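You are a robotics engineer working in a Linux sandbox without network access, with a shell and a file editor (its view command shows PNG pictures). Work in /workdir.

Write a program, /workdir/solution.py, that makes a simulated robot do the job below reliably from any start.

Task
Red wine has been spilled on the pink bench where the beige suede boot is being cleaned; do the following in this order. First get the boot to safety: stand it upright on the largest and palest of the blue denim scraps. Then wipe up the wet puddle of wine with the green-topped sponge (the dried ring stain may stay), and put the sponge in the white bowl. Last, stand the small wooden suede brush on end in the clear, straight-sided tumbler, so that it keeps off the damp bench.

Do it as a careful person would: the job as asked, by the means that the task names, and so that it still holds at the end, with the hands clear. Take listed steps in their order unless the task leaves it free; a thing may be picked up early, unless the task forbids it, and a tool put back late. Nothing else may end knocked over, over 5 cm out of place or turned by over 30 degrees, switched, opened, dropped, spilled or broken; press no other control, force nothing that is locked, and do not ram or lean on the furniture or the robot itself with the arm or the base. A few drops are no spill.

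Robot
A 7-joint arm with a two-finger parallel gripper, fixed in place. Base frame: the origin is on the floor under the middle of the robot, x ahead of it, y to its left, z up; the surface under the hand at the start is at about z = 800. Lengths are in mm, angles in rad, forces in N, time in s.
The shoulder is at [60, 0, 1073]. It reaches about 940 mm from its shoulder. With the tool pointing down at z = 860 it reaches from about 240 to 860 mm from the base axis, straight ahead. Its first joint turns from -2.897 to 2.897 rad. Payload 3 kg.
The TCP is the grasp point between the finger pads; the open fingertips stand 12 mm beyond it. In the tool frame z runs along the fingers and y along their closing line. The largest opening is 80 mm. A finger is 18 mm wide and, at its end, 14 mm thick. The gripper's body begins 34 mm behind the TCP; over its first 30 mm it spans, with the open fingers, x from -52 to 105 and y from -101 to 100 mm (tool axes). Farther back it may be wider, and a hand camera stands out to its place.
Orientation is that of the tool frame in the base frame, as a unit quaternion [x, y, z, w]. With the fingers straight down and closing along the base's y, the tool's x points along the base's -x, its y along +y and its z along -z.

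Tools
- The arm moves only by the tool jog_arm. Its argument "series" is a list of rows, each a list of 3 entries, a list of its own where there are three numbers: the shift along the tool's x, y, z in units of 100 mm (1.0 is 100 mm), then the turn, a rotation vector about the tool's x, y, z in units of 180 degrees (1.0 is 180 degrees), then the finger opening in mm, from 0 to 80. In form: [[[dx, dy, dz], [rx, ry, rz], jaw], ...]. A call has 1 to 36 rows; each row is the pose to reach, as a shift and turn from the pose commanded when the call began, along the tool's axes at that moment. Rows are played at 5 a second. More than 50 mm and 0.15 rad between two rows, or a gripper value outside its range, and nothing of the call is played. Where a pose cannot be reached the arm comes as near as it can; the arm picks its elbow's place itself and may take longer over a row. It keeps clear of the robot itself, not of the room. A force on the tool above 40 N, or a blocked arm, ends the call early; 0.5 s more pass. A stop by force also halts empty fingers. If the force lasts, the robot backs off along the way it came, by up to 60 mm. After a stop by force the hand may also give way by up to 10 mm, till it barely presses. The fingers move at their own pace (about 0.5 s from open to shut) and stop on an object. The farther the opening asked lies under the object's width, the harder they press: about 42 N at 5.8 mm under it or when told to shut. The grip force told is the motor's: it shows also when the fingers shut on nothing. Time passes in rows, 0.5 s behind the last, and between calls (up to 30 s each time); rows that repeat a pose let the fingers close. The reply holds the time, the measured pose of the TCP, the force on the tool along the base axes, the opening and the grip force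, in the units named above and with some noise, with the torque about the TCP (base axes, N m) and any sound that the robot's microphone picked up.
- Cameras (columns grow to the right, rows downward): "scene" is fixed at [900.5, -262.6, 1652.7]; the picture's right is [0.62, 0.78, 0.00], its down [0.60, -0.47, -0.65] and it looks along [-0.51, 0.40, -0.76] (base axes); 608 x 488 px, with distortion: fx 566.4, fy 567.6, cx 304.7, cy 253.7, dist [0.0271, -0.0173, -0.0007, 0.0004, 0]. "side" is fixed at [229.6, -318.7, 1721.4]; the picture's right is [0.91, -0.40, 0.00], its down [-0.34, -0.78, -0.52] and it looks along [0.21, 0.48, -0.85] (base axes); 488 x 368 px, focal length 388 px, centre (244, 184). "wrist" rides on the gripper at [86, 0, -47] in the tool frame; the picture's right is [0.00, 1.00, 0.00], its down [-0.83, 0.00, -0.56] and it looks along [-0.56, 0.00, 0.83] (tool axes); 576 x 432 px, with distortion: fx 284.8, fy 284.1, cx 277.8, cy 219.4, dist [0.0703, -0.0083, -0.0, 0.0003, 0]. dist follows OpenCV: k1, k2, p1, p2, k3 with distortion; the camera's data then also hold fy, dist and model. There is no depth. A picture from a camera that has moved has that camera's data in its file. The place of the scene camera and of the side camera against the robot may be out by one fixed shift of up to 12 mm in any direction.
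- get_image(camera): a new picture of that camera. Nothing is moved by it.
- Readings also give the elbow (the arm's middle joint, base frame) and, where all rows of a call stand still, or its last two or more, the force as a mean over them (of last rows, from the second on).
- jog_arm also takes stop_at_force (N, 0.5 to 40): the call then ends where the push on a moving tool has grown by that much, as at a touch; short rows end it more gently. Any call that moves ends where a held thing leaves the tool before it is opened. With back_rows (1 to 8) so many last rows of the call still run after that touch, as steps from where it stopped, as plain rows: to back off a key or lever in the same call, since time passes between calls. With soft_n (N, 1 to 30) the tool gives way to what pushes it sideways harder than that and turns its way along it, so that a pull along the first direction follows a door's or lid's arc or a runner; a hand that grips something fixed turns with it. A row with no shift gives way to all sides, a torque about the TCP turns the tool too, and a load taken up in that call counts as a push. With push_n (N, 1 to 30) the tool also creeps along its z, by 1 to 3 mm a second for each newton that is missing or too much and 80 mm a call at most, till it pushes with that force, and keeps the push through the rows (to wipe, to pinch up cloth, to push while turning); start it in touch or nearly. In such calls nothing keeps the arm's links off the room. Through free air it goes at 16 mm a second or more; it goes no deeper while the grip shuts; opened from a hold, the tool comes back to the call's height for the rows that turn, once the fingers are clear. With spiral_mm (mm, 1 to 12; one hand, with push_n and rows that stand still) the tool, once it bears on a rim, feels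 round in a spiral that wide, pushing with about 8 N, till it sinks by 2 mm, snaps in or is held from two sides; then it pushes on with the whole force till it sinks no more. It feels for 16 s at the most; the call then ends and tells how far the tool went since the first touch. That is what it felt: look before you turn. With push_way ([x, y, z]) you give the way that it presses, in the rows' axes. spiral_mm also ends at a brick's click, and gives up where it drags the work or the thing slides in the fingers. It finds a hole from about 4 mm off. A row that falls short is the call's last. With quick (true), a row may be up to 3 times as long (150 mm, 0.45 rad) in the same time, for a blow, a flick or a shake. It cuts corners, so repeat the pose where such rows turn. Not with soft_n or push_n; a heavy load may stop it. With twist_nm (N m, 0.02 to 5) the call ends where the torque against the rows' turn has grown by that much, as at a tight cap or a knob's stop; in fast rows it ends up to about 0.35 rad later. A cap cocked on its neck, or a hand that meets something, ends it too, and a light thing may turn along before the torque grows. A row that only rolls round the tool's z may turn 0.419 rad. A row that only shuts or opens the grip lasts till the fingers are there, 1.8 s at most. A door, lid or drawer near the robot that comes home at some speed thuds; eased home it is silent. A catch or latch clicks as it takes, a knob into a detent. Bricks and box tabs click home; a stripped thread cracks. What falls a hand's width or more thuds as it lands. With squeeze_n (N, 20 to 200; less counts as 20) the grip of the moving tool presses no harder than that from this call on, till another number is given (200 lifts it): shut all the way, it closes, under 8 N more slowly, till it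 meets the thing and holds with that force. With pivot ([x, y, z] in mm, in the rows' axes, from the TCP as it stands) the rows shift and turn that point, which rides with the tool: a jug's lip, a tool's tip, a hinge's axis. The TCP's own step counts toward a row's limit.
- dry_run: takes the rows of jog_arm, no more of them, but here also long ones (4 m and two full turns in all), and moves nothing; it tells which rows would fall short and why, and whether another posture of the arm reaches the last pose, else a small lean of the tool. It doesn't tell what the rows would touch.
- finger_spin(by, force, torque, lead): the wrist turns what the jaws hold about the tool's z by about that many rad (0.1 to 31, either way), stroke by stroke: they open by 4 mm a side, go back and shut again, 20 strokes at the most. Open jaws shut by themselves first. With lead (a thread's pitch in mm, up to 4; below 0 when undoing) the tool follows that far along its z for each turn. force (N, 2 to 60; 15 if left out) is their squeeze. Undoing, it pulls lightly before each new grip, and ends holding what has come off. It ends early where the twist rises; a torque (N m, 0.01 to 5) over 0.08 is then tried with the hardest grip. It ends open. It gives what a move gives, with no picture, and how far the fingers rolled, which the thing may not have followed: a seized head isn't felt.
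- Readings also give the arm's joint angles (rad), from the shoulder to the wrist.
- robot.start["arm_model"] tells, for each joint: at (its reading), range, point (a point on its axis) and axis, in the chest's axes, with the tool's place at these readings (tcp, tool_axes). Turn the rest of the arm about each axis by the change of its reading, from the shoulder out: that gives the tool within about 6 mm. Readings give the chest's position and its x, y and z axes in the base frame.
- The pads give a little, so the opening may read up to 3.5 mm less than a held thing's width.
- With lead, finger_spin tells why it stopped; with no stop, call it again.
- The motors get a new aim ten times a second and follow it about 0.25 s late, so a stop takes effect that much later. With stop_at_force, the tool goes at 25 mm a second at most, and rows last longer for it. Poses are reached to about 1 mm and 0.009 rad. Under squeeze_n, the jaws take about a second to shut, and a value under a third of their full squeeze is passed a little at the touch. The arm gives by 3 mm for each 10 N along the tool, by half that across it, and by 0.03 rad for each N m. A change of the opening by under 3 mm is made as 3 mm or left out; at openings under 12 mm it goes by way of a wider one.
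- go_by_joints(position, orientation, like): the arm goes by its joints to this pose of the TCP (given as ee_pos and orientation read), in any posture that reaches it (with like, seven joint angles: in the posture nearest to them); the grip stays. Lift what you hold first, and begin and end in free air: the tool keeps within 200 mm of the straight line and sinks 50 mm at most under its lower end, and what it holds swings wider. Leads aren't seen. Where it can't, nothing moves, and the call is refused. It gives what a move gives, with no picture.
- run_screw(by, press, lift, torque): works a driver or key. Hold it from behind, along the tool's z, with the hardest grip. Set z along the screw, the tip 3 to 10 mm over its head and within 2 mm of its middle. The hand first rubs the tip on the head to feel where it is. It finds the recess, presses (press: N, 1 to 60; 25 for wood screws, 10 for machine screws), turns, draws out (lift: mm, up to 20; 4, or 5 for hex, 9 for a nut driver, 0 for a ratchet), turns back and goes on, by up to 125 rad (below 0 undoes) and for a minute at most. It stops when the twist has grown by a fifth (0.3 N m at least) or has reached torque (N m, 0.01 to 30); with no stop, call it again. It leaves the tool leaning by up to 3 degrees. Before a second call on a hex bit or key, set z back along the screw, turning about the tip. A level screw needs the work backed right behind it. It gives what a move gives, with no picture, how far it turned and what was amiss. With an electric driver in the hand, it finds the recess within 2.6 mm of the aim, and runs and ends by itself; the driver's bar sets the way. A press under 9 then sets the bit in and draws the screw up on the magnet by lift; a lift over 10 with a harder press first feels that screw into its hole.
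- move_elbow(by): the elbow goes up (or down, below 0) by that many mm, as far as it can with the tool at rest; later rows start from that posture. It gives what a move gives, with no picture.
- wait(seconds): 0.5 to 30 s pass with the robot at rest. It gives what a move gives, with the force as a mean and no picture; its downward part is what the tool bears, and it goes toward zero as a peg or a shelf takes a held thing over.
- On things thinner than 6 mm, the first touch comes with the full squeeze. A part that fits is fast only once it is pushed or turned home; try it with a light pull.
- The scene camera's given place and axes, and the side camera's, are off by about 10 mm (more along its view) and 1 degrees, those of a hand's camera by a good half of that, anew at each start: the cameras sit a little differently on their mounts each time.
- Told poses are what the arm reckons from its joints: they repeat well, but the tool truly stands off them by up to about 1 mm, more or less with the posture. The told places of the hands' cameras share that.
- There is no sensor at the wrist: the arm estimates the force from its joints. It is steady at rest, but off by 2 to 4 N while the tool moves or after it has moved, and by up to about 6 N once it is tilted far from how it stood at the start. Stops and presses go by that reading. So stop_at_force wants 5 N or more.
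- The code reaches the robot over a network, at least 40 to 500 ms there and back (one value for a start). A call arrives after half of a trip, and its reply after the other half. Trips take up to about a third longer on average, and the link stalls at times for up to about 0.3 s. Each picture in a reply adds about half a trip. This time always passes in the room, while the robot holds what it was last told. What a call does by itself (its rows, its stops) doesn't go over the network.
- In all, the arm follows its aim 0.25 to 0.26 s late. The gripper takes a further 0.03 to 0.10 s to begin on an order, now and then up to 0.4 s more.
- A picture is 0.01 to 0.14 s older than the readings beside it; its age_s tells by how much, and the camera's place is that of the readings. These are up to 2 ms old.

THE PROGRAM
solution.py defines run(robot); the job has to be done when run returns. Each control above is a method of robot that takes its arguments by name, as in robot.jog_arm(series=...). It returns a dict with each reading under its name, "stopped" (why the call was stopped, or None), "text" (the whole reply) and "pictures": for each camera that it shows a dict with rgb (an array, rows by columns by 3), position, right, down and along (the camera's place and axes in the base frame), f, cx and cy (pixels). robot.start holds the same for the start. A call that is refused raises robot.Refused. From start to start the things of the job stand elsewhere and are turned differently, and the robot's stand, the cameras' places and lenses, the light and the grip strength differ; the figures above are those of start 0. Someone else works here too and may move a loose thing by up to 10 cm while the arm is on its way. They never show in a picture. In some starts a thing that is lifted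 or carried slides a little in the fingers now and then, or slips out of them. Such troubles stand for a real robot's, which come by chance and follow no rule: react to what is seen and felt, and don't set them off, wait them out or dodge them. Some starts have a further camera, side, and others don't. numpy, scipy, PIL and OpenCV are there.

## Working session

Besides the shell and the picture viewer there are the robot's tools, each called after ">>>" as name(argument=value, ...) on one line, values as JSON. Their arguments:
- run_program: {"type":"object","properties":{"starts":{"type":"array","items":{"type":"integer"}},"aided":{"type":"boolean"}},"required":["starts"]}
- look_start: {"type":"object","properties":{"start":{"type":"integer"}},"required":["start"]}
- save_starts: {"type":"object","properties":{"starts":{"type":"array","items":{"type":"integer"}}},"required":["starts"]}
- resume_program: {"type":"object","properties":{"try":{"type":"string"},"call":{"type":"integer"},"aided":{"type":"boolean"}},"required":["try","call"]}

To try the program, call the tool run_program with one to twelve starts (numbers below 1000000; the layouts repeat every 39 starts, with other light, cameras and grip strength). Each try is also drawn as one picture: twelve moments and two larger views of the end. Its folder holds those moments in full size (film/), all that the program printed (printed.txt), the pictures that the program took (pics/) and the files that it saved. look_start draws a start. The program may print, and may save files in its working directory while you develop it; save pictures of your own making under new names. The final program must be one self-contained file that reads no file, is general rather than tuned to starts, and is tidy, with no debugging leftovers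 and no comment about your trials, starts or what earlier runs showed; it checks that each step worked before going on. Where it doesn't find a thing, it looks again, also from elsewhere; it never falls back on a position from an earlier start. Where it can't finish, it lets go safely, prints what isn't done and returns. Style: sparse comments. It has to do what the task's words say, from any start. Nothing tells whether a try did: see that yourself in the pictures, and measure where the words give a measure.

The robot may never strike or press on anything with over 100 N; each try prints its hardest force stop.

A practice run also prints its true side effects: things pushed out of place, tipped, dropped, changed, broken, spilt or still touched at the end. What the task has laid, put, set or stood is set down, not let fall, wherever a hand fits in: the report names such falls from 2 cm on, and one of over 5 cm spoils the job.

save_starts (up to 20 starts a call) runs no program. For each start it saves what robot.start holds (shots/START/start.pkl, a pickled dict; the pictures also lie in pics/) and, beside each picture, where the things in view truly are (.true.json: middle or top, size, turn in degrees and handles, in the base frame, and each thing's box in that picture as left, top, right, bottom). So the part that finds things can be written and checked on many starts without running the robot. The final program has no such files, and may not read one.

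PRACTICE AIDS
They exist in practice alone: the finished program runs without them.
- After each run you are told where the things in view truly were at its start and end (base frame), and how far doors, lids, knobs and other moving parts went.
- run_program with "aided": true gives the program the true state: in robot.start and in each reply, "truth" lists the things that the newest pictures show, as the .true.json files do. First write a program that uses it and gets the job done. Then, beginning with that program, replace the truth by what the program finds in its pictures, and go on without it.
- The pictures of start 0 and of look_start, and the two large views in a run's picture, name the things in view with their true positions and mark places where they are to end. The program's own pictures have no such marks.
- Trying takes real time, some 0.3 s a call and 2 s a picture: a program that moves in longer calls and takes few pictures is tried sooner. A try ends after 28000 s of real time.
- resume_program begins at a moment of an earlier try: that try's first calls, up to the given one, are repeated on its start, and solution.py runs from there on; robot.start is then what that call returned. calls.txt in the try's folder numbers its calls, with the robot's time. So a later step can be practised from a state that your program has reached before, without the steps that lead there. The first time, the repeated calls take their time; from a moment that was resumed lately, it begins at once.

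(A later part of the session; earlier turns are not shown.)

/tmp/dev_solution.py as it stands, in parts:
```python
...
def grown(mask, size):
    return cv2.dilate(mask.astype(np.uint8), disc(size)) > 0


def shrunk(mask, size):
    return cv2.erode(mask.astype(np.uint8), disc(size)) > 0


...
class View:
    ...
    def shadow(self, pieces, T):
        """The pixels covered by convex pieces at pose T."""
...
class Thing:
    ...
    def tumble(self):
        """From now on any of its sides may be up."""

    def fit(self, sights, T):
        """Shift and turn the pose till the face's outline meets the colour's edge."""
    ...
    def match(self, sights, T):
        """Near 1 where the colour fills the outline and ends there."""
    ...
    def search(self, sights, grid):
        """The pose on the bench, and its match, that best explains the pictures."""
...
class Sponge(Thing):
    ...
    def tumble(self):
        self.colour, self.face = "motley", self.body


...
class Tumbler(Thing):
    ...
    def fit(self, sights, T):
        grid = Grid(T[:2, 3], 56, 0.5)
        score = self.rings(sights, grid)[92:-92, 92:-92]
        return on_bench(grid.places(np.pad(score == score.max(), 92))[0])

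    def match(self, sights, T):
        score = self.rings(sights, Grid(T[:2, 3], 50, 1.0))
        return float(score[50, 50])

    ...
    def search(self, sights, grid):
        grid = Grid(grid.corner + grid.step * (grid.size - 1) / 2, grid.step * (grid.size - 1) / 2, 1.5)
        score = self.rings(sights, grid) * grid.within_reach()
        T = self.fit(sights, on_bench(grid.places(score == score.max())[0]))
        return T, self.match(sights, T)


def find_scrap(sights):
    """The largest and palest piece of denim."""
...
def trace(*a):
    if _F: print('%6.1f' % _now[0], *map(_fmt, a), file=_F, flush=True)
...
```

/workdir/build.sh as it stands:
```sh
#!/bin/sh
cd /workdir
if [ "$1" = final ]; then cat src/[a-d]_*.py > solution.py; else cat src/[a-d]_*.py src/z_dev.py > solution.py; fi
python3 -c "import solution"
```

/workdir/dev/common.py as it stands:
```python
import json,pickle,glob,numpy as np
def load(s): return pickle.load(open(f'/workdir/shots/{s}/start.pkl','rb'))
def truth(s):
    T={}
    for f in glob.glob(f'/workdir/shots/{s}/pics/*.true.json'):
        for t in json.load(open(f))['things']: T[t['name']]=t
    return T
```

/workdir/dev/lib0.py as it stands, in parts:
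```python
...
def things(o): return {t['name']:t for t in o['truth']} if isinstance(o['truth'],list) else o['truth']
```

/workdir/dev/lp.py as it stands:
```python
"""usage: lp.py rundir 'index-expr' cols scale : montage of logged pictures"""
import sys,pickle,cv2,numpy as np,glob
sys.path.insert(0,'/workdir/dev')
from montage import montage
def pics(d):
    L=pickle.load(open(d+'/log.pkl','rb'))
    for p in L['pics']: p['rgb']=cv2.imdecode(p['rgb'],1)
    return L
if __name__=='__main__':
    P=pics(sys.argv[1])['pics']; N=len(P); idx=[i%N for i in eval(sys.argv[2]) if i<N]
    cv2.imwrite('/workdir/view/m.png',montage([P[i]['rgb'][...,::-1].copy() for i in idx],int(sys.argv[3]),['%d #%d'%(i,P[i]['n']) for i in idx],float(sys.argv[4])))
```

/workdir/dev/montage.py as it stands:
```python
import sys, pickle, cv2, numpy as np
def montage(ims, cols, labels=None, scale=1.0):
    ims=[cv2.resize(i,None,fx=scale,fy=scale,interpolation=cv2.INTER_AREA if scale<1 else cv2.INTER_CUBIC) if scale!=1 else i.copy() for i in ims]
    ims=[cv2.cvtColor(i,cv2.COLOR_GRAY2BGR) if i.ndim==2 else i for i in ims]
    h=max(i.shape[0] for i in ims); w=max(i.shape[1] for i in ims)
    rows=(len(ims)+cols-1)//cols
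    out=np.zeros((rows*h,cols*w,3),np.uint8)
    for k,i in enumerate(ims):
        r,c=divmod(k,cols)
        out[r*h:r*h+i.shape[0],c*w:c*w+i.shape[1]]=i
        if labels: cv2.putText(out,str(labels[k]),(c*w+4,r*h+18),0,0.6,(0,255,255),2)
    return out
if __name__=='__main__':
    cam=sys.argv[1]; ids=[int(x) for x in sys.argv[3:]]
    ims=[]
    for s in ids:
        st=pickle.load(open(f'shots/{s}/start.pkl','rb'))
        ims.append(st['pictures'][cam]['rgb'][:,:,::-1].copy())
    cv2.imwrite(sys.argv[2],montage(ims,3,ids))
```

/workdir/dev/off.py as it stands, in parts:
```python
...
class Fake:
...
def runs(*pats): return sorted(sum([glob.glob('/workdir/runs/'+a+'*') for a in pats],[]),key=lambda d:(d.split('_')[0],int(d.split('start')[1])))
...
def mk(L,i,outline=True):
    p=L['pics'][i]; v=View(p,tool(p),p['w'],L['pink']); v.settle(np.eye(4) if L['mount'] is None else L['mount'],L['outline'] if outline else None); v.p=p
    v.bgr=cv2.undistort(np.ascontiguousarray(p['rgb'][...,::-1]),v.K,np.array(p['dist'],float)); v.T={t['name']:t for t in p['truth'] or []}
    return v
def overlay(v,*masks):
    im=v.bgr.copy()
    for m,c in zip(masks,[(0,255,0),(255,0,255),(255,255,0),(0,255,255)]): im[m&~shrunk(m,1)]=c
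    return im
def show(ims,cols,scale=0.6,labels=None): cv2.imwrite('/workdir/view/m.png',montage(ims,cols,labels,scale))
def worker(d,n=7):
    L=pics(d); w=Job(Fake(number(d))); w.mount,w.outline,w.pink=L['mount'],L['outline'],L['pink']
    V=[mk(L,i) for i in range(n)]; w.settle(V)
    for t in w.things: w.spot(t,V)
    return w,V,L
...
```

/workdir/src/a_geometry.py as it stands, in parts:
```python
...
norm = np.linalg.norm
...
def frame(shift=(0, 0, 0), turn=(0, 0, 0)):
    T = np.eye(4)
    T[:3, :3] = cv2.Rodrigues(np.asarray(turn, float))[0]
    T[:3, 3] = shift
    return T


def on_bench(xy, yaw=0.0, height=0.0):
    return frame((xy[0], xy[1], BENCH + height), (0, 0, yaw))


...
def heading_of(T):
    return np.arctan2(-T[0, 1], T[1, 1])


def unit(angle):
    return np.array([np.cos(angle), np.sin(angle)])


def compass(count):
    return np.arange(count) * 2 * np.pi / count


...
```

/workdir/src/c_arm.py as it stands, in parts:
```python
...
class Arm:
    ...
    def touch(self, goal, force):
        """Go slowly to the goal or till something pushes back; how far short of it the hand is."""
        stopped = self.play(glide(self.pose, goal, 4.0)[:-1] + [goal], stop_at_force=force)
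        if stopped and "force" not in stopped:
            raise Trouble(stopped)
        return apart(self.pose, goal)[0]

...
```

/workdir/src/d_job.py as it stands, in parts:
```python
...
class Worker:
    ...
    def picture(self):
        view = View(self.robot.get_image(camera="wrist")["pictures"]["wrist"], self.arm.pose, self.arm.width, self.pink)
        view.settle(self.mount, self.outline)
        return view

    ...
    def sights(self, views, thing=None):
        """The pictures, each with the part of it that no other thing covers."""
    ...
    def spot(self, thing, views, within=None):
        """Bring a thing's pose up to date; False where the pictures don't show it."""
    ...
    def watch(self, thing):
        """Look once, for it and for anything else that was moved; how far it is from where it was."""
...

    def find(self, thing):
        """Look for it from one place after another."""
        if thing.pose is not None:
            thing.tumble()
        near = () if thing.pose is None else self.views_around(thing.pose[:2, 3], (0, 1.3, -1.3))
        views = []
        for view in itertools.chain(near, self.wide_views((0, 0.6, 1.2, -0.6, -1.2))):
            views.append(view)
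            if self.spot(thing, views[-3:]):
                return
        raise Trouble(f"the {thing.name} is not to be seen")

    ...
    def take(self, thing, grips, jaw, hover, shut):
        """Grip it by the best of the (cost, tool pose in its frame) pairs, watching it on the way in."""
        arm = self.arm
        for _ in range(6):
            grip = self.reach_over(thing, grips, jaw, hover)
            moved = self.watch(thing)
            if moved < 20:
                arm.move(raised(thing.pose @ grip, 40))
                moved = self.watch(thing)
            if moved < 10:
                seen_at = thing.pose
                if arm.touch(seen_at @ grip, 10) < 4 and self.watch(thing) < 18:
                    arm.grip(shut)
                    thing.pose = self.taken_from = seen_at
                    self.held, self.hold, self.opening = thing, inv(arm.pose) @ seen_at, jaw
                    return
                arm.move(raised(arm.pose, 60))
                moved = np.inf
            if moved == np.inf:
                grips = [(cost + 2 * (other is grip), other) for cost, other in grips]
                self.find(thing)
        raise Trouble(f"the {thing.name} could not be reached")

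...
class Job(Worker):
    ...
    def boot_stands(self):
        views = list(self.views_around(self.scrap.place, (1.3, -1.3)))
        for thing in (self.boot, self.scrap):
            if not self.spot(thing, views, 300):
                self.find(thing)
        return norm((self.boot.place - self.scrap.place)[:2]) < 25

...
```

```bash
cd /workdir && python3 dev/sum.py 021 | cut -c1-130 | awk '/^==/{n=0} n++<10'; cat dev/moves.py | head -30; python3 dev/moves.py 020 021 2>&1 | cut -c1-140 | head -30
```

```text
== 021_start200 layout 5  179.6 
== 021_start201 layout 6  166.3 
== 021_start202 layout 7  166.6 
== 021_start204 layout 9  209.8 
   62.1 spot sponge True <695.8 -170.9 800.0 0.0 0.0 130.5> err [-12.2   3.1] yaw  m 0.81
   65.4    choose 720 evals 87 cost 9.09 strain 5.68 0 90 False
   98.7 look_for_wine 123 cpu 4.6
== 021_start207 layout 12  198.1 
   58.6 spot pale denim scrap True <694.6 294.9 800.0 0.0 0.0 3.1> err [ 2.6 -8.1] yaw  m 0.92
   187.5 spot pale denim scrap True <694.8 294.9 800.0 0.0 0.0 3.3> err [ 2.8 -8.1] yaw  m 0.92
== 021_start209 layout 14  218.3 
== 021_start220 layout 25  209.4 
   54.9 spot pale denim scrap True <318.7 590.7 800.0 0.0 0.0 46.8> err [ 7.7 -8.3] yaw  m 0.84
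   133.4 watch brush 79.79
   199.8 spot pale denim scrap True <318.8 590.4 800.0 0.0 0.0 46.5> err [ 7.8 -8.6] yaw  m 0.81
== 021_start222 layout 27  181.9 
== 021_start226 layout 31  179.5 
== 021_start228 layout 33  186.2 
== 021_start230 layout 35  195.9 
   48.5 lower 14.01
== 021_start233 layout 38  195.2 
"""things that moved while not held"""
import sys,re,glob,numpy as np
for d in sorted(sum([glob.glob('/workdir/runs/'+a+'*') for a in sys.argv[1:]],[]),key=lambda d:(d.split('_')[0],int(d.split('start')[1]))):
    try: L=open(d+'/trace.txt').read().splitlines()
    except Exception: continue
    sq=0; out=[]; prev=0; last=''
    for l in L:
        m=re.search(r'\] w (\S+) (\S+) q',l)
        if m: prev,sq=sq,float(m[2]); last=l
        m=re.search(r'~truth (.*?) \[(.*?)\] -> \[(.*?)\]',l)
        if m:
            a,b=(np.array(m[k].split(','),float) for k in (2,3))
            if m[1] in('tumbler','white bowl','pale denim scrap') or (sq<2 and prev<2): out.append('%s %s %s'%(l.split()[0],m[1],(b-a).astype(int)))
    if out: print(d.split('/')[-1],'; '.join(out)[:300])
020_start126 192.0 suede brush [-51  26   0]
020_start147 122.0 suede brush [48 29  0]; 124.0 suede brush [21 13 -1]
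020_start232 194.2 suede brush [ 33 -46   0]
021_start220 133.4 suede brush [-54  19   0]; 133.4 suede brush [-18   7   0]
```

View /workdir/runs/021_start230/film.png

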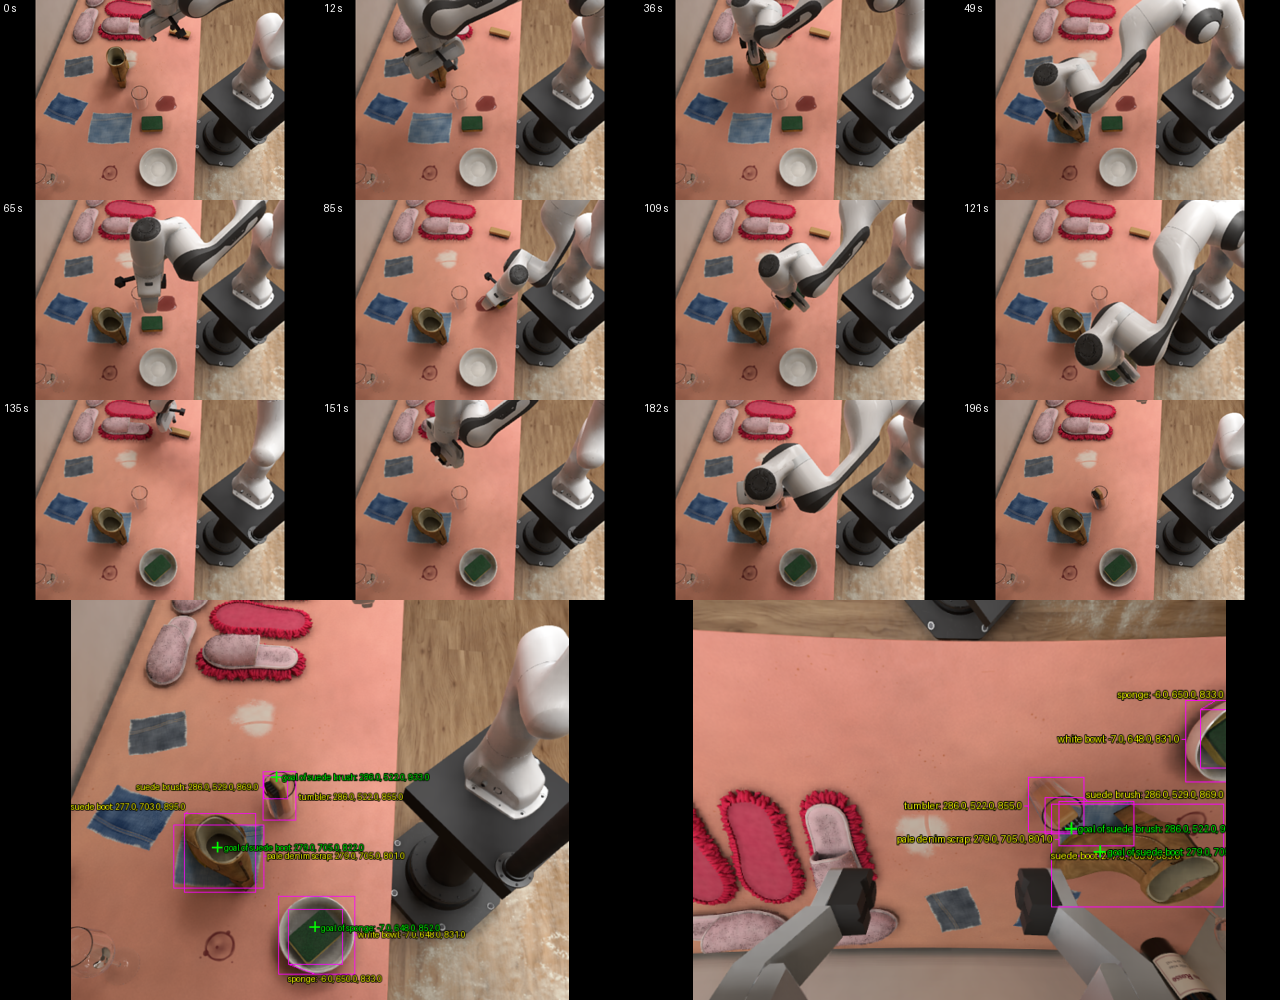

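```bash
cd /workdir && python3 - <<'EOF'
import re,glob,numpy as np
out=[]
for f in sorted(glob.glob('runs/0[12][016789]_*/trace.txt')):
    if not re.search(r'runs/0(16|17|18|20|21)',f): continue
    b=s=None
    for l in open(f):
        m=re.search(r'spot (boot|pale denim scrap) True <(\S+) (\S+) .*err \[\s*(\S+)\s+(\S+)\s*\].* m (\S+)',l)
        if m:
            p=np.array([float(m[2]),float(m[3])]); e=np.hypot(float(m[4]),float(m[5]))
            if m[1]=='boot': b=p; bm=float(m[6])
            else: s=p; se=e; sm=float(m[6])
        if 'boot_stands True' in l: out.append((round(np.linalg.norm(b-s),1),round(se,1),sm,bm,f.split('/')[1]))
        if 'scrap False' in l: print(f,l[:120])
print(len(out)); print(*sorted(out)[-8:],sep='\n'); print(sorted(o[2] for o in out)[:10]); print(sorted(o[3] for o in out)[:10])
EOF
```

```text
120
(np.float64(9.0), np.float64(8.5), 0.92, 0.99, '021_start207')
(np.float64(9.5), np.float64(8.6), 0.88, 0.97, '020_start126')
(np.float64(9.7), np.float64(0.9), 0.97, 1.0, '020_start193')
(np.float64(9.8), np.float64(8.9), 0.87, 0.98, '020_start126')
(np.float64(10.3), np.float64(11.3), 0.84, 0.98, '021_start220')
(np.float64(10.5), np.float64(7.3), 0.88, 0.99, '016_start87')
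(np.float64(10.8), np.float64(11.6), 0.81, 0.98, '021_start220')
(np.float64(11.1), np.float64(7.5), 0.87, 0.98, '016_start87')
[0.81, 0.81, 0.84, 0.84, 0.85, 0.85, 0.85, 0.87, 0.87, 0.87]
[0.96, 0.97, 0.97, 0.97, 0.97, 0.98, 0.98, 0.98, 0.98, 0.98]
```

```bash
cd /workdir && cat > dev/scrapm.py <<'EOF'
exec(open('/workdir/dev/off.py').read())
ims=[]
for d in ('runs/021_start220','runs/021_start207','runs/020_start126'):
    L=pics(d)
    for i in (10,11):
        v=mk(L,i); ims.append(overlay(v,v.colours['blue']))
        print(d,i)
show(ims,2,0.9)
EOF
python3 dev/scrapm.py
```

```text
runs/021_start220 10
runs/021_start220 11
runs/021_start207 10
runs/021_start207 11
runs/020_start126 10
runs/020_start126 11
```

View /workdir/view/m.png

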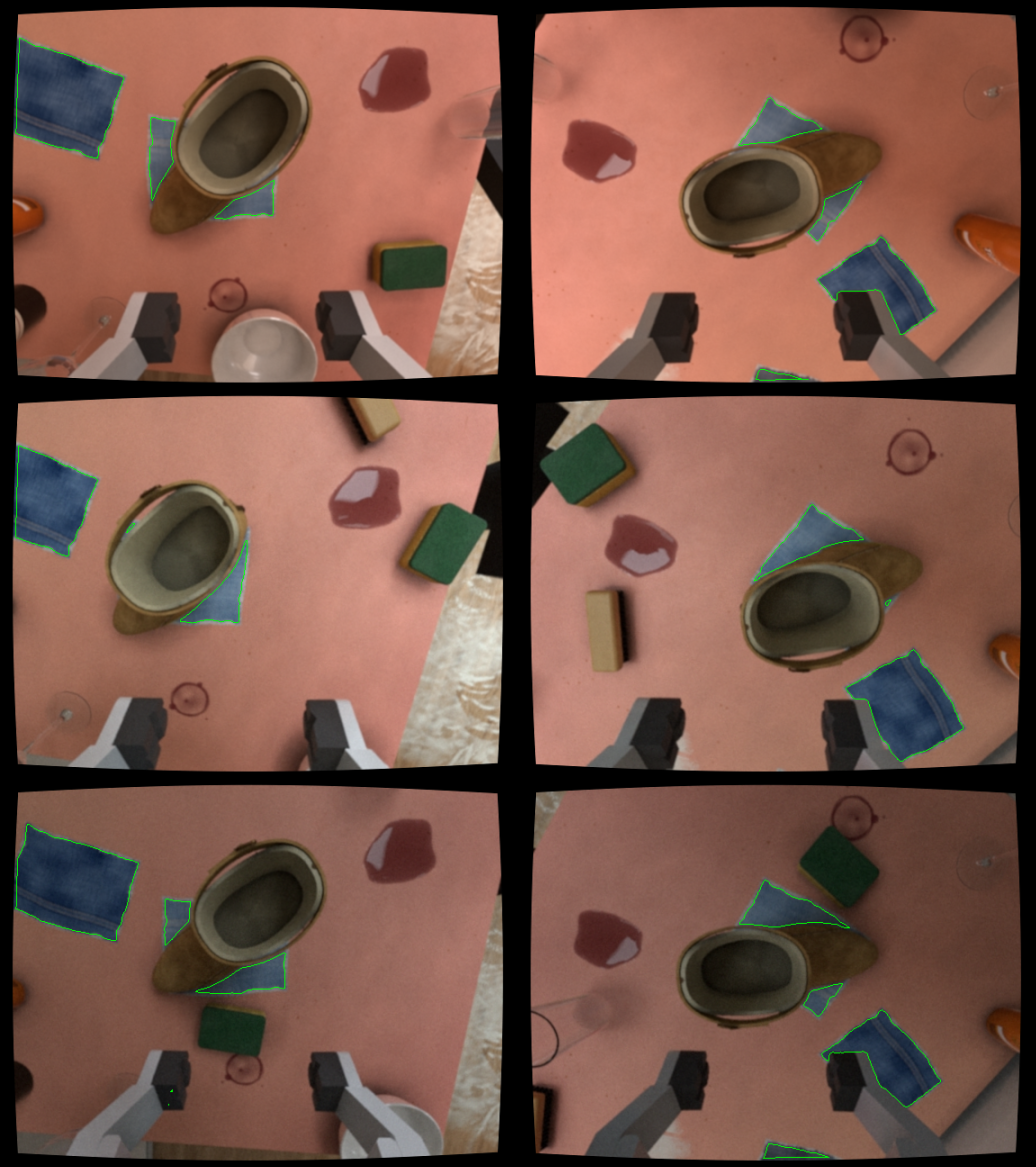

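```bash
cd /workdir && cat > dev/scrapm.py <<'EOF'
exec(open('/workdir/dev/off.py').read())
import re
for d in ['runs/021_start220','runs/021_start207','runs/020_start126','runs/016_start87','runs/021_start200','runs/021_start202','runs/021_start233','runs/020_start128','runs/021_start209']:
    w,V,L=worker(d)
    scrap=find_scrap(w.sights(V)); P=scrap.pose
    t=open(d+'/trace.txt').read().splitlines(); k=[i for i,l in enumerate(t) if 'boot_stands True' in l][0]
    idx=[int(re.search(r'pic (\d+)',l)[1]) for l in t[:k] if ' pic ' in l][-2:]
    views=[mk(L,i) for i in idx]; w.spot(w.boot,views,300) or w.spot(w.boot,views)
    out=[]
    for g in (3,6,9,12):
        S=[(v,v.seen&~grown(v.shadow(w.boot.body.pieces,w.boot.pose),g)) for v in views]
        T=scrap.fit(S,P); out.append('g%d: off %.0f m %.2f old %.2f'%(g,norm((T-P)[:2,3]),scrap.match(S,T),scrap.match(S,P)))
    S=w.sights(views)
    print(d[5:],' | '.join(out),'| moved 25/50:',*['%.2f'%max(scrap.match(S,frame((*(r*unit(a)),0))@P) for a in compass(8)) for r in (25,50)])
EOF
python3 dev/scrapm.py
```

```text
021_start220 g3: off 11 m 0.84 old 0.89 | g6: off 11 m 0.86 old 0.87 | g9: off 11 m 0.87 old 0.84 | g12: off 11 m 0.89 old 0.81 | moved 25/50: 0.54 0.30
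021_start207 g3: off 11 m 0.93 old 0.89 | g6: off 11 m 0.95 old 0.87 | g9: off 10 m 0.96 old 0.85 | g12: off 9 m 0.99 old 0.83 | moved 25/50: 0.62 0.39
020_start126 g3: off 8 m 0.88 old 0.88 | g6: off 9 m 0.87 old 0.88 | g9: off 9 m 0.85 old 0.87 | g12: off 9 m 0.83 old 0.84 | moved 25/50: 0.56 0.41
016_start87 g3: off 9 m 0.88 old 0.87 | g6: off 4 m 0.88 old 0.87 | g9: off 10 m 0.86 old 0.86 | g12: off 10 m 0.84 old 0.85 | moved 25/50: 0.56 0.41
021_start200 g3: off 1 m 0.90 old 0.91 | g6: off 5 m 0.89 old 0.90 | g9: off 7 m 0.85 old 0.89 | g12: off 8 m 0.83 old 0.87 | moved 25/50: 0.51 0.25
021_start202 g3: off 2 m 0.99 old 0.98 | g6: off 2 m 1.00 old 0.99 | g9: off 2 m 1.00 old 0.99 | g12: off 2 m 1.00 old 0.99 | moved 25/50: 0.69 0.62
021_start233 g3: off 3 m 0.88 old 0.89 | g6: off 4 m 0.87 old 0.89 | g9: off 6 m 0.84 old 0.88 | g12: off 7 m 0.82 old 0.86 | moved 25/50: 0.46 0.29
020_start128 g3: off 1 m 0.96 old 0.96 | g6: off 1 m 0.97 old 0.97 | g9: off 1 m 0.97 old 0.97 | g12: off 1 m 0.97 old 0.98 | moved 25/50: 0.58 0.38
021_start209 g3: off 2 m 0.98 old 0.98 | g6: off 2 m 0.99 old 0.99 | g9: off 2 m 0.99 old 0.99 | g12: off 2 m 1.00 old 0.99 | moved 25/50: 0.63 0.58
```

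```bash
cd /workdir && python3 - <<'EOF'
def sub(path, old, new):
    s=open(path).read(); assert s.count(old)==1,(path,old,s.count(old)); open(path,'w').write(s.replace(old,new))
sub('src/d_job.py','''        for thing in (self.boot, self.scrap):
            if not self.spot(thing, views, 300):
                self.find(thing)
''','''        if not self.spot(self.boot, views, 300):
            self.find(self.boot)
        if self.scrap.match(self.sights(views), self.scrap.pose) < 0.72 and not self.spot(self.scrap, views, 300):
            self.find(self.scrap)
''')
import re,glob,numpy as np,collections
M=collections.defaultdict(list); F=collections.Counter()
for f in sorted(glob.glob('runs/0*/trace.txt')):
    if not re.search(r'runs/0(16|17|18|20|21)',f): continue
    for l in open(f):
        m=re.search(r'spot (\w+)[a-z ]* (True|False) .*err \[\s*(\S+)\s+(\S+)\s*\].* m (\S+)',l)
        if m:
            e=np.hypot(float(m[3]),float(m[4]))
            if m[2]=='True': M[m[1]].append((float(m[5]),round(e),f.split('/')[1][2:],l.split()[0]))
            else: F[m[1],e>15]+=1
for k,v in M.items(): print(k,len(v),*['%.2f/%d/%s@%s'%x for x in sorted(v)[:6]],'\n   worst err',*['%.2f/%d/%s@%s'%x for x in sorted(v,key=lambda x:-x[1])[:4]])
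print(F)
EOF
```

```text
boot 442 0.91/1/8_start108@215.2 0.91/1/8_start108@289.5 0.92/2/1_start209@24.2 0.93/1/0_start145@15.3 0.93/1/1_start202@17.8 0.93/1/6_start31@19.6 
   worst err 0.95/5/0_start126@180.0 0.93/5/0_start147@18.5 0.96/4/7_start99@53.5 0.98/4/8_start110@18.0
sponge 289 0.77/24/6_start87@70.1 0.81/13/1_start204@62.1 0.88/1/8_start108@51.5 0.90/4/7_start91@19.2 0.91/2/8_start107@68.7 0.91/4/8_start106@17.6 
   worst err 0.77/24/6_start87@70.1 0.81/13/1_start204@62.1 0.91/12/6_start87@137.1 1.00/9/6_start79@56.1
bowl 276 0.73/1/8_start106@159.0 0.73/630/8_start108@166.1 0.80/0/1_start200@176.7 0.81/1/8_start108@289.5 0.81/3/7_start95@105.7 0.82/0/1_start200@118.0 
   worst err 0.73/630/8_start108@166.1 1.00/5/7_start99@53.5 1.00/4/7_start99@20.9 0.98/4/7_start99@181.4
brush 342 0.80/4/0_start193@240.0 0.81/4/0_start193@199.2 0.82/1/0_start193@156.6 0.84/1/1_start233@128.5 0.85/6/6_start85@128.2 0.85/8/1_start220@133.4 
   worst err 0.85/8/1_start220@133.4 0.90/7/7_start99@194.7 1.00/7/0_start115@185.3 0.85/6/6_start85@128.2
tumbler 232 0.90/0/6_start82@149.7 0.92/0/6_start82@130.1 1.11/2/6_start86@133.4 1.21/1/0_start146@152.9 1.22/2/6_start82@161.2 1.28/2/6_start83@121.5 
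   worst err 1.69/2/6_start79@129.1 1.22/2/6_start82@161.2 1.28/2/6_start83@121.5 1.94/2/6_start84@250.7
pale 132 0.81/8/6_start82@191.6 0.81/12/1_start220@199.8 0.84/11/1_start220@54.9 0.84/11/6_start532@195.6 0.85/6/8_start104@178.5 0.85/6/8_start104@59.4 
   worst err 0.81/12/1_start220@199.8 0.84/11/6_start532@195.6 0.91/11/7_start99@94.2 0.91/11/7_start99@250.8
Counter({('bowl', np.True_): 5, ('sponge', np.False_): 4, ('tumbler', np.False_): 2, ('boot', np.False_): 1})
```

```bash
cd /workdir && awk '$1>=57 && $1<=80' runs/016_start87/trace.txt | grep -v "go_ " | sed 's/ q \[.*\]//' | cut -c1-130; echo; awk '$1>=54 && $1<=68' runs/021_start204/trace.txt | sed 's/ q \[.*\]//' | cut -c1-130; grep -h "spot \(sponge\|tumbler\|boot\) False" runs/0{16,17,18,20,21}*/trace.txt | cut -c1-110; grep -l "spot \(sponge\|tumbler\|boot\) False" runs/0{16,17,18,20,21}*/trace.txt
```

```text
  59.9   #35 pic 13 wrist
  59.9 spot boot True <629.3 -285.7 800.0 0.0 0.0 -6.8> err [-0.7 -0.7] yaw 0 m 0.99 cpu 0.0
  59.9 spot pale denim scrap True <638.8 -281.2 800.0 0.0 0.0 143.6> err [ 3.8 -6.2] yaw  m 0.88 cpu 0.0
  59.9 boot_stands True cpu 0.2
  59.9    choose 54 evals 2 cost 6.23 strain 0.04 <0.0 0.0 24.0 -167.7 -1.7 16.8> 0 cpu 0.0
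  64.3   #37 jog 5 [ 707 -174  954] h-50 t16 F [0.6, 0.2, 0.3] w 80.00 0.00 
  64.3 reach_over sponge cpu 0.0
  64.3   #38 pic 14 wrist
  64.3 spot sponge True <705.4 -172.7 800.0 0.0 0.0 129.6> err [-2.6  1.3] yaw  m 0.97 cpu 0.0
  64.3 watch sponge 2.01 cpu 0.1
  66.5   #39 jog 3 [ 705 -173  864] h-50 t16 F [0.9, 0.1, -0.8] w 80.00 0.10 
  66.5   #40 pic 15 wrist
  66.5 spot sponge True <705.5 -169.8 800.0 0.0 0.0 130.3> err [-2.5  4.2] yaw  m 0.99 cpu 0.0
  66.5 watch sponge 3.48 cpu 0.1
  70.1   #41 jog 10 stop_at_force=10 [ 704 -170  825] h-49 t16 F [-0.6, -0.7, 0.4] w 79.70 0.00 
  70.1   #42 pic 16 wrist
  70.1 spot sponge True <715.7 -151.6 800.0 0.0 0.0 131.6> err [ 7.7 22.4] yaw  m 0.77 cpu 0.0
  70.1 watch sponge 22.04 cpu 0.1
  72.2   #43 jog 2 [ 704 -169  883] h-49 t16 F [-0.3, -0.5, -0.8] w 80.00 0.00 
  72.2    choose 54 evals 2 cost 1.57 strain 0.03 <0.0 0.0 24.0 -180.0 0.0 0.0> 0 cpu 0.0
  73.7   #44 jog 3 [ 716 -152  955] h-48 t0 F [0.7, -0.9, -0.4] w 80.00 0.10 
  73.7 reach_over sponge cpu 0.0
  73.7   #45 pic 17 wrist
  73.7 spot sponge True <706.0 -171.8 800.0 0.0 0.0 128.9> err [-2.   2.2] yaw  m 0.95 cpu 0.0
  73.7 watch sponge 24.82 cpu 0.1
  73.7    choose 54 evals 1 cost 5.51 strain 0.00 <0.0 0.0 24.0 -167.7 -1.7 16.8> 0 cpu 0.0
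  76.0   #46 jog 3 [ 706 -172  954] h-51 t16 F [-0.2, -0.4, -0.1] w 80.00 0.00 
  76.0 reach_over sponge cpu 0.0
  76.0   #47 pic 18 wrist
  76.0 spot sponge True <706.6 -171.5 800.0 0.0 0.0 129.3> err [-1.4  2.5] yaw  m 0.97 cpu 0.0
  76.0 watch sponge 0.93 cpu 0.1
  78.2   #48 jog 3 [ 707 -171  864] h-50 t16 F [-0.3, -0.7, -0.4] w 80.00 0.10 
  78.2   #49 pic 19 wrist
  78.2 spot sponge True <705.7 -169.5 800.0 0.0 0.0 129.9> err [-2.3  4.5] yaw  m 0.99 cpu 0.0
  78.2 watch sponge 2.60 cpu 0.1

  55.4   #34 go_ 0 [ 706 -174 1099] h-50 t0 F [-2.1, -1.2, -0.3] w 51.90 0.10 
  57.0   #35 jog 5 [ 707 -175  954] h-50 t16 F [0.9, 1.0, -1.0] w 79.90 0.00 
  57.0 reach_over sponge cpu 0.0
  57.0   #36 pic 12 wrist
  57.0 spot sponge True <705.8 -171.6 800.0 0.0 0.0 129.9> err [-2.2  2.4] yaw  m 0.95 cpu 0.0
  57.0 watch sponge 2.89 cpu 0.1
  58.8   #37 jog 3 [ 706 -172  864] h-50 t16 F [0.4, 0.5, -0.3] w 79.90 0.10 
  58.8   #38 pic 13 wrist
  58.8 spot sponge True <704.2 -170.4 800.0 0.0 0.0 130.9> err [-3.8  3.6] yaw  m 0.99 cpu 0.0
  58.8 watch sponge 2.75 cpu 0.1
  62.1   #39 jog 11 stop_at_force=10 [ 704 -170  824] h-49 t16 F [-0.7, 0.9, 1.8] w 79.90 0.10 
  62.1   #40 pic 14 wrist
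  62.1 spot sponge True <695.8 -170.9 800.0 0.0 0.0 130.5> err [-12.2   3.1] yaw  m 0.81 cpu 0.0
  62.1 watch sponge 8.71 cpu 0.2
  64.3   #41 jog 3 [ 704 -170  825] h-49 t16 F [-0.7, 0.6, 3.8] w 33.60 9.50 
  65.4   #42 jog 2 [ 704 -170  849] h-49 t16 F [0.2, 0.2, -0.9] w 33.50 9.10 
  65.4       ~truth sponge [706.0, -176.0, 817.0] -> [705.0, -176.0, 839.0] yaw None tilt None
  65.4 check_hold sponge off [ 2. -5. -1.] tilt None w 33.50 <4.2 0.2 24.6 -179.1 -3.7 17.0> cpu 0.0
  65.4    choose 720 evals 87 cost 9.09 strain 5.68 0 90 False cpu 1.6
 122.6 spot tumbler False <354.0 -81.0 800.0 0.0 0.0 0.0> err [1. 0.] yaw  m 0.43 cpu 0.0
 143.4 spot tumbler False <353.0 -80.5 800.0 0.0 0.0 0.0> err [0.  0.5] yaw  m 0.54 cpu 0.0
  82.0 spot sponge False <705.7 -169.5 800.0 0.0 0.0 129.9> err [-2.3  4.5] yaw  m 0.23 cpu 0.0
  91.4 spot sponge False <705.2 -170.1 800.0 0.0 0.0 130.6> err [-2.8  3.9] yaw  m 0.24 cpu 0.0
 100.9 spot sponge False <705.4 -169.9 800.0 0.0 0.0 130.2> err [-2.6  4.1] yaw  m 0.15 cpu 0.0
 110.4 spot sponge False <705.7 -169.9 800.0 0.0 0.0 130.1> err [-2.3  4.1] yaw  m 0.21 cpu 0.0
  60.0 spot boot False <577.8 391.0 800.0 -0.0 -0.0 -140.3> err [-0.2  0. ] yaw 0 m 0.92 cpu 0.3
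runs/016_start82/trace.txt
runs/016_start87/trace.txt
runs/018_start108/trace.txt
```

```bash
cd /workdir && cat > dev/sp.py <<'EOF'
exec(open('/workdir/dev/off.py').read())
ims=[]
for d,idx,P in (('runs/016_start87',(15,16,20),(706,-171,130)),('runs/021_start204',(13,14),(705,-171,130))):
    L=pics(d); s=Sponge(); T=on_bench(P[:2],np.radians(P[2]))
    for i in idx:
        v=mk(L,i); ims.append(overlay(v,v.colours['green'],v.seen,v.shadow(s.face.pieces,T))); print(v.pink,L['pink'])
show(ims,3,0.75)
EOF
python3 dev/sp.py
```

```text
[0.4 0.2 4.4] [0.4 0.2 4.8]
[0.4 0.2 4.4] [0.4 0.2 4.8]
[0.4 0.2 4.5] [0.4 0.2 4.8]
[0.4 0.2 4.5] [0.4 0.1 4.9]
[0.4 0.2 4.5] [0.4 0.1 4.9]
```

View /workdir/view/m.png

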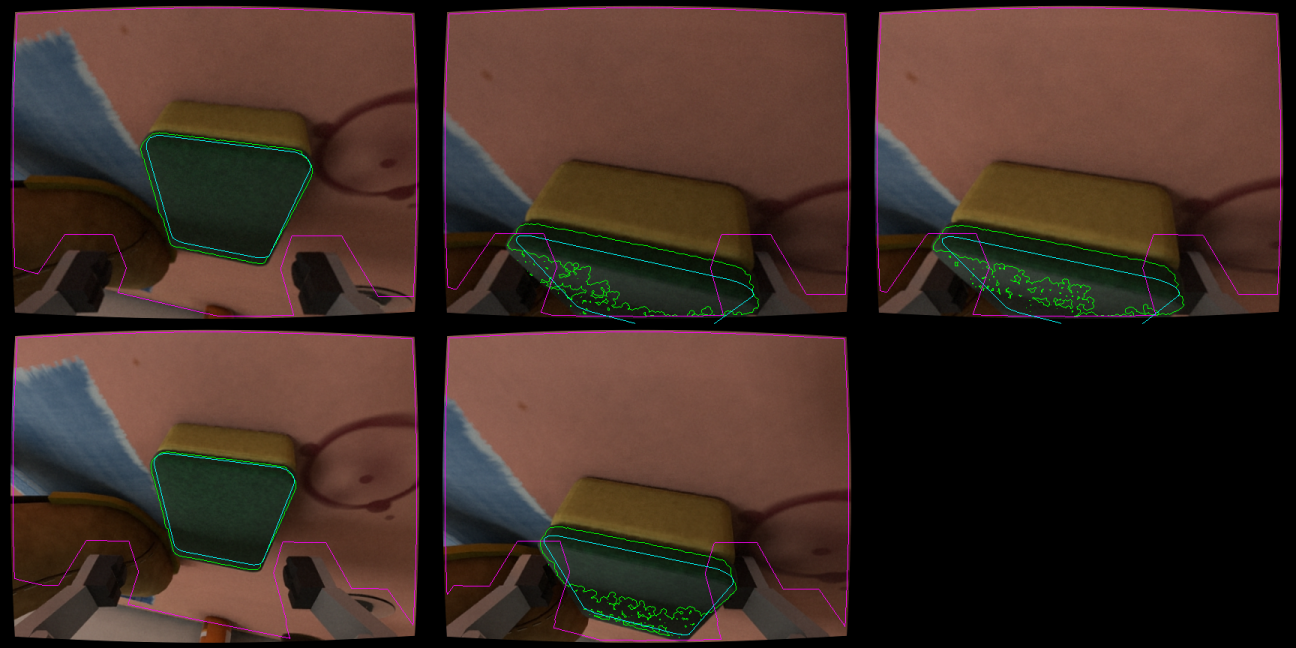

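```bash
cd /workdir && cat > dev/sp.py <<'EOF'
exec(open('/workdir/dev/off.py').read())
import re
for d in runs('016_start87','021','020_start126'):
    t=open(d+'/trace.txt').read().splitlines()
    w,V,L=worker(d); out=[]
    b=[l for l in t if 'spot boot True' in l and float(l.split()[0])>40][0]; m=re.search(r'<(\S+) (\S+) \S+ \S+ \S+ (\S+)>',b)
    w.boot.pose=on_bench((float(m[1]),float(m[2])),np.radians(float(m[3])))
    for k,l in enumerate(t):
        if 'spot sponge' in l and ' pic ' in t[k-1] and 'jog' in t[k-2]:
            v=mk(L,int(re.search(r'pic (\d+)',t[k-1])[1])); res=[]
            if 'sponge' not in v.T: continue
            for tum in (0,1):
                s=Sponge(); s.pose=w.sponge.pose.copy(); w.things[1]=s
                if tum: s.tumble()
                S=w.sights([v],s); T=s.fit(S,s.pose); res.append('%.0f/%.2f'%(norm(T[:2,3]-v.T['sponge']['centre'][:2]),s.match(S,T)))
            out.append(' '.join(res))
    print(d[5:],' | '.join(out[:9]))
EOF
python3 dev/sp.py
```

```text
dir/runs/016_start87 5/0.99 3/0.99 | 23/0.78 4/0.99 | 5/0.99 3/0.99 | 24/0.49 41/0.14 | 5/1.00 3/0.99 | 26/0.51 32/0.27 | 5/1.00 3/0.99 | 24/0.52 4/0.97 | 5/0.99 3/0.99
dir/runs/020_start126 4/0.98 3/0.97 | 7/0.98 3/1.00
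dir/runs/021_start200 4/0.96 3/0.93 | 6/0.93 4/0.92
dir/runs/021_start201 5/0.99 4/0.94 | 6/0.99 4/0.97
dir/runs/021_start202 4/0.97 3/0.93 | 6/0.99 4/0.98
dir/runs/021_start204 5/0.99 3/0.99 | 12/0.77 4/1.00
dir/runs/021_start207 4/0.97 3/0.96 | 8/0.99 4/1.00
dir/runs/021_start209 4/0.97 4/0.92 | 8/1.00 4/1.00
dir/runs/021_start220 4/0.99 4/0.97 | 7/1.00 4/1.00
dir/runs/021_start222 4/0.97 3/0.97 | 6/1.00 4/0.99
dir/runs/021_start226 4/0.98 4/0.96 | 7/1.00 4/1.00
dir/runs/021_start228 5/0.99 4/1.00 | 8/1.00 4/0.99
dir/runs/021_start230 2/0.94 4/0.88 | 3/0.97 4/0.94
dir/runs/021_start233 2/0.99 3/0.96 | 5/1.00 3/0.99
```

```bash
cd /workdir && cat > dev/vac.py <<'EOF'
exec(open('/workdir/dev/off.py').read())
import re,collections
R=collections.defaultdict(list)
base=Job(Fake(0))
for d in runs('016','017','020','021'):
    t=open(d+'/trace.txt').read().splitlines(); L=pics(d); last={}
    for k,l in enumerate(t):
        m=re.search(r'spot (boot|sponge|brush) (True|False) <(\S+) (\S+) \S+ \S+ \S+ (\S+)>',l)
        if not m: continue
        if ' pic ' in t[k-1] and 'stop_at_force=10' in t[k-2]:
            v=mk(L,int(re.search(r'pic (\d+)',t[k-1])[1])); th=getattr(base,m[1]); P=last[m[1]]
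            def share(P):
                inside=shrunk(v.shadow(th.body.pieces,P),10)&v.seen
                return (inside&v.colours['level']).sum()/max(inside.sum(),1), (inside&v.colours['bench']).sum()/max(inside.sum(),1)
            R[m[1]].append((share(P)[1],[share(frame((*(45*unit(heading_of(P)+a)),0))@P)[1] for a in compass(4)],d[-12:],share(P)[0]))
        last[m[1]]=on_bench((float(m[3]),float(m[4])),np.radians(float(m[5])))
for k,v in R.items():
    print(k,len(v),'own',['%.2f %s'%(x[0],x[2]) for x in sorted(v)[-4:]],'level',max(x[3] for x in v))
    print('   shifted 45: percentiles of the min/median over directions',np.round(np.percentile([min(x[1]) for x in v],[5,50,95]),2).tolist(),np.round(np.percentile([np.median(x[1]) for x in v],[5,50,95]),2).tolist())
EOF
python3 dev/vac.py
```

```text
boot 58 own ['0.00 020_start146', '0.00 021_start222', '0.00 /017_start95', '0.00 /016_start85'] level 0.03472547314920083
   shifted 45: percentiles of the min/median over directions [0.04, 0.08, 0.1] [0.14, 0.18, 0.19]
sponge 53 own ['0.00 020_start126', '0.00 /016_start31', '0.00 020_start128', '0.00 021_start207'] level 0.1647527003979534
   shifted 45: percentiles of the min/median over directions [0.0, 0.0, 0.0] [0.24, 0.47, 0.56]
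brush 59 own ['0.00 021_start228', '0.01 020_start193', '0.01 020_start232', '0.06 /017_start99'] level 0.12080961416824794
   shifted 45: percentiles of the min/median over directions [0.0, 0.0, 0.05] [0.42, 0.5, 0.57]
```

```bash
cd /workdir && python3 - <<'EOF'
def sub(path, old, new):
    s=open(path).read(); assert s.count(old)==1,(path,old,s.count(old)); open(path,'w').write(s.replace(old,new))
J='src/d_job.py'
sub(J,'''                if arm.touch(seen_at @ grip, 10) < 4 and self.watch(thing) < 18:
''','''                if arm.touch(seen_at @ grip, 10) < 4 and (self.watch(thing) < 18 or self.fills(thing, seen_at)):
''')
sub(J,'''    def find(self, thing):
''','''    def fills(self, thing, T):
        """Whether no bench shows inside its outline at this pose; from close by, its own colour may fade."""
        view = self.picture()
        inside = shrunk(view.shadow(thing.body.pieces, T), 10) & view.seen
        return (inside & view.colours["bench"]).sum() < 0.03 * inside.sum()

    def find(self, thing):
''')
EOF
./build.sh; awk 'length>120 {print FILENAME": "FNR": "length}' src/[a-d]_*.py; python3 - <<'EOF'
import ast,re,glob
src=''.join(open(f).read() for f in sorted(glob.glob('/workdir/src/[a-d]_*.py')))
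tree=ast.parse(src)
names=[n.name for n in ast.walk(tree) if isinstance(n,(ast.FunctionDef,ast.ClassDef))]+[t.id for n in tree.body if isinstance(n,ast.Assign) for t in n.targets if isinstance(t,ast.Name)]
print('unused:',[n for n in set(names) if len(re.findall(r'\b'+n+r'\b',src))<2])
attrs={n.attr for n in ast.walk(tree) if isinstance(n,ast.Attribute) and isinstance(n.ctx,ast.Store)}
print('attrs never read:',[a for a in attrs if not any(isinstance(n,ast.Attribute) and n.attr==a and isinstance(n.ctx,ast.Load) for n in ast.walk(tree))])
for f in ast.walk(tree):
    if isinstance(f,ast.FunctionDef):
        st={n.id for n in ast.walk(f) if isinstance(n,ast.Name) and isinstance(n.ctx,ast.Store)}|{a.arg for a in f.args.args}
        ld={n.id for n in ast.walk(f) if isinstance(n,ast.Name) and isinstance(n.ctx,ast.Load)}
        if st-ld-{'_','self'}: print(f.name,st-ld-{'_','self'})
print(len(src.splitlines()), [l for l in src.splitlines() if '#' in l])
EOF
```

```text
unused: ['run']
attrs never read: ['angle']
1347 ['# ---------------------------------------------------------------- geometry', "# The boot's level sections, toe towards +x: height, back, front, half width, widening towards the toe.", '# ---------------------------------------------------------------- pictures', '# ---------------------------------------------------------------- things', '# ---------------------------------------------------------------- the arm', '            # A folded elbow needs less to spare than the other joints.', '                # Foam yields so far that it can pass for lost while it is still held.', '# ---------------------------------------------------------------- the job', '        # The pads square the sponge to themselves.']
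```

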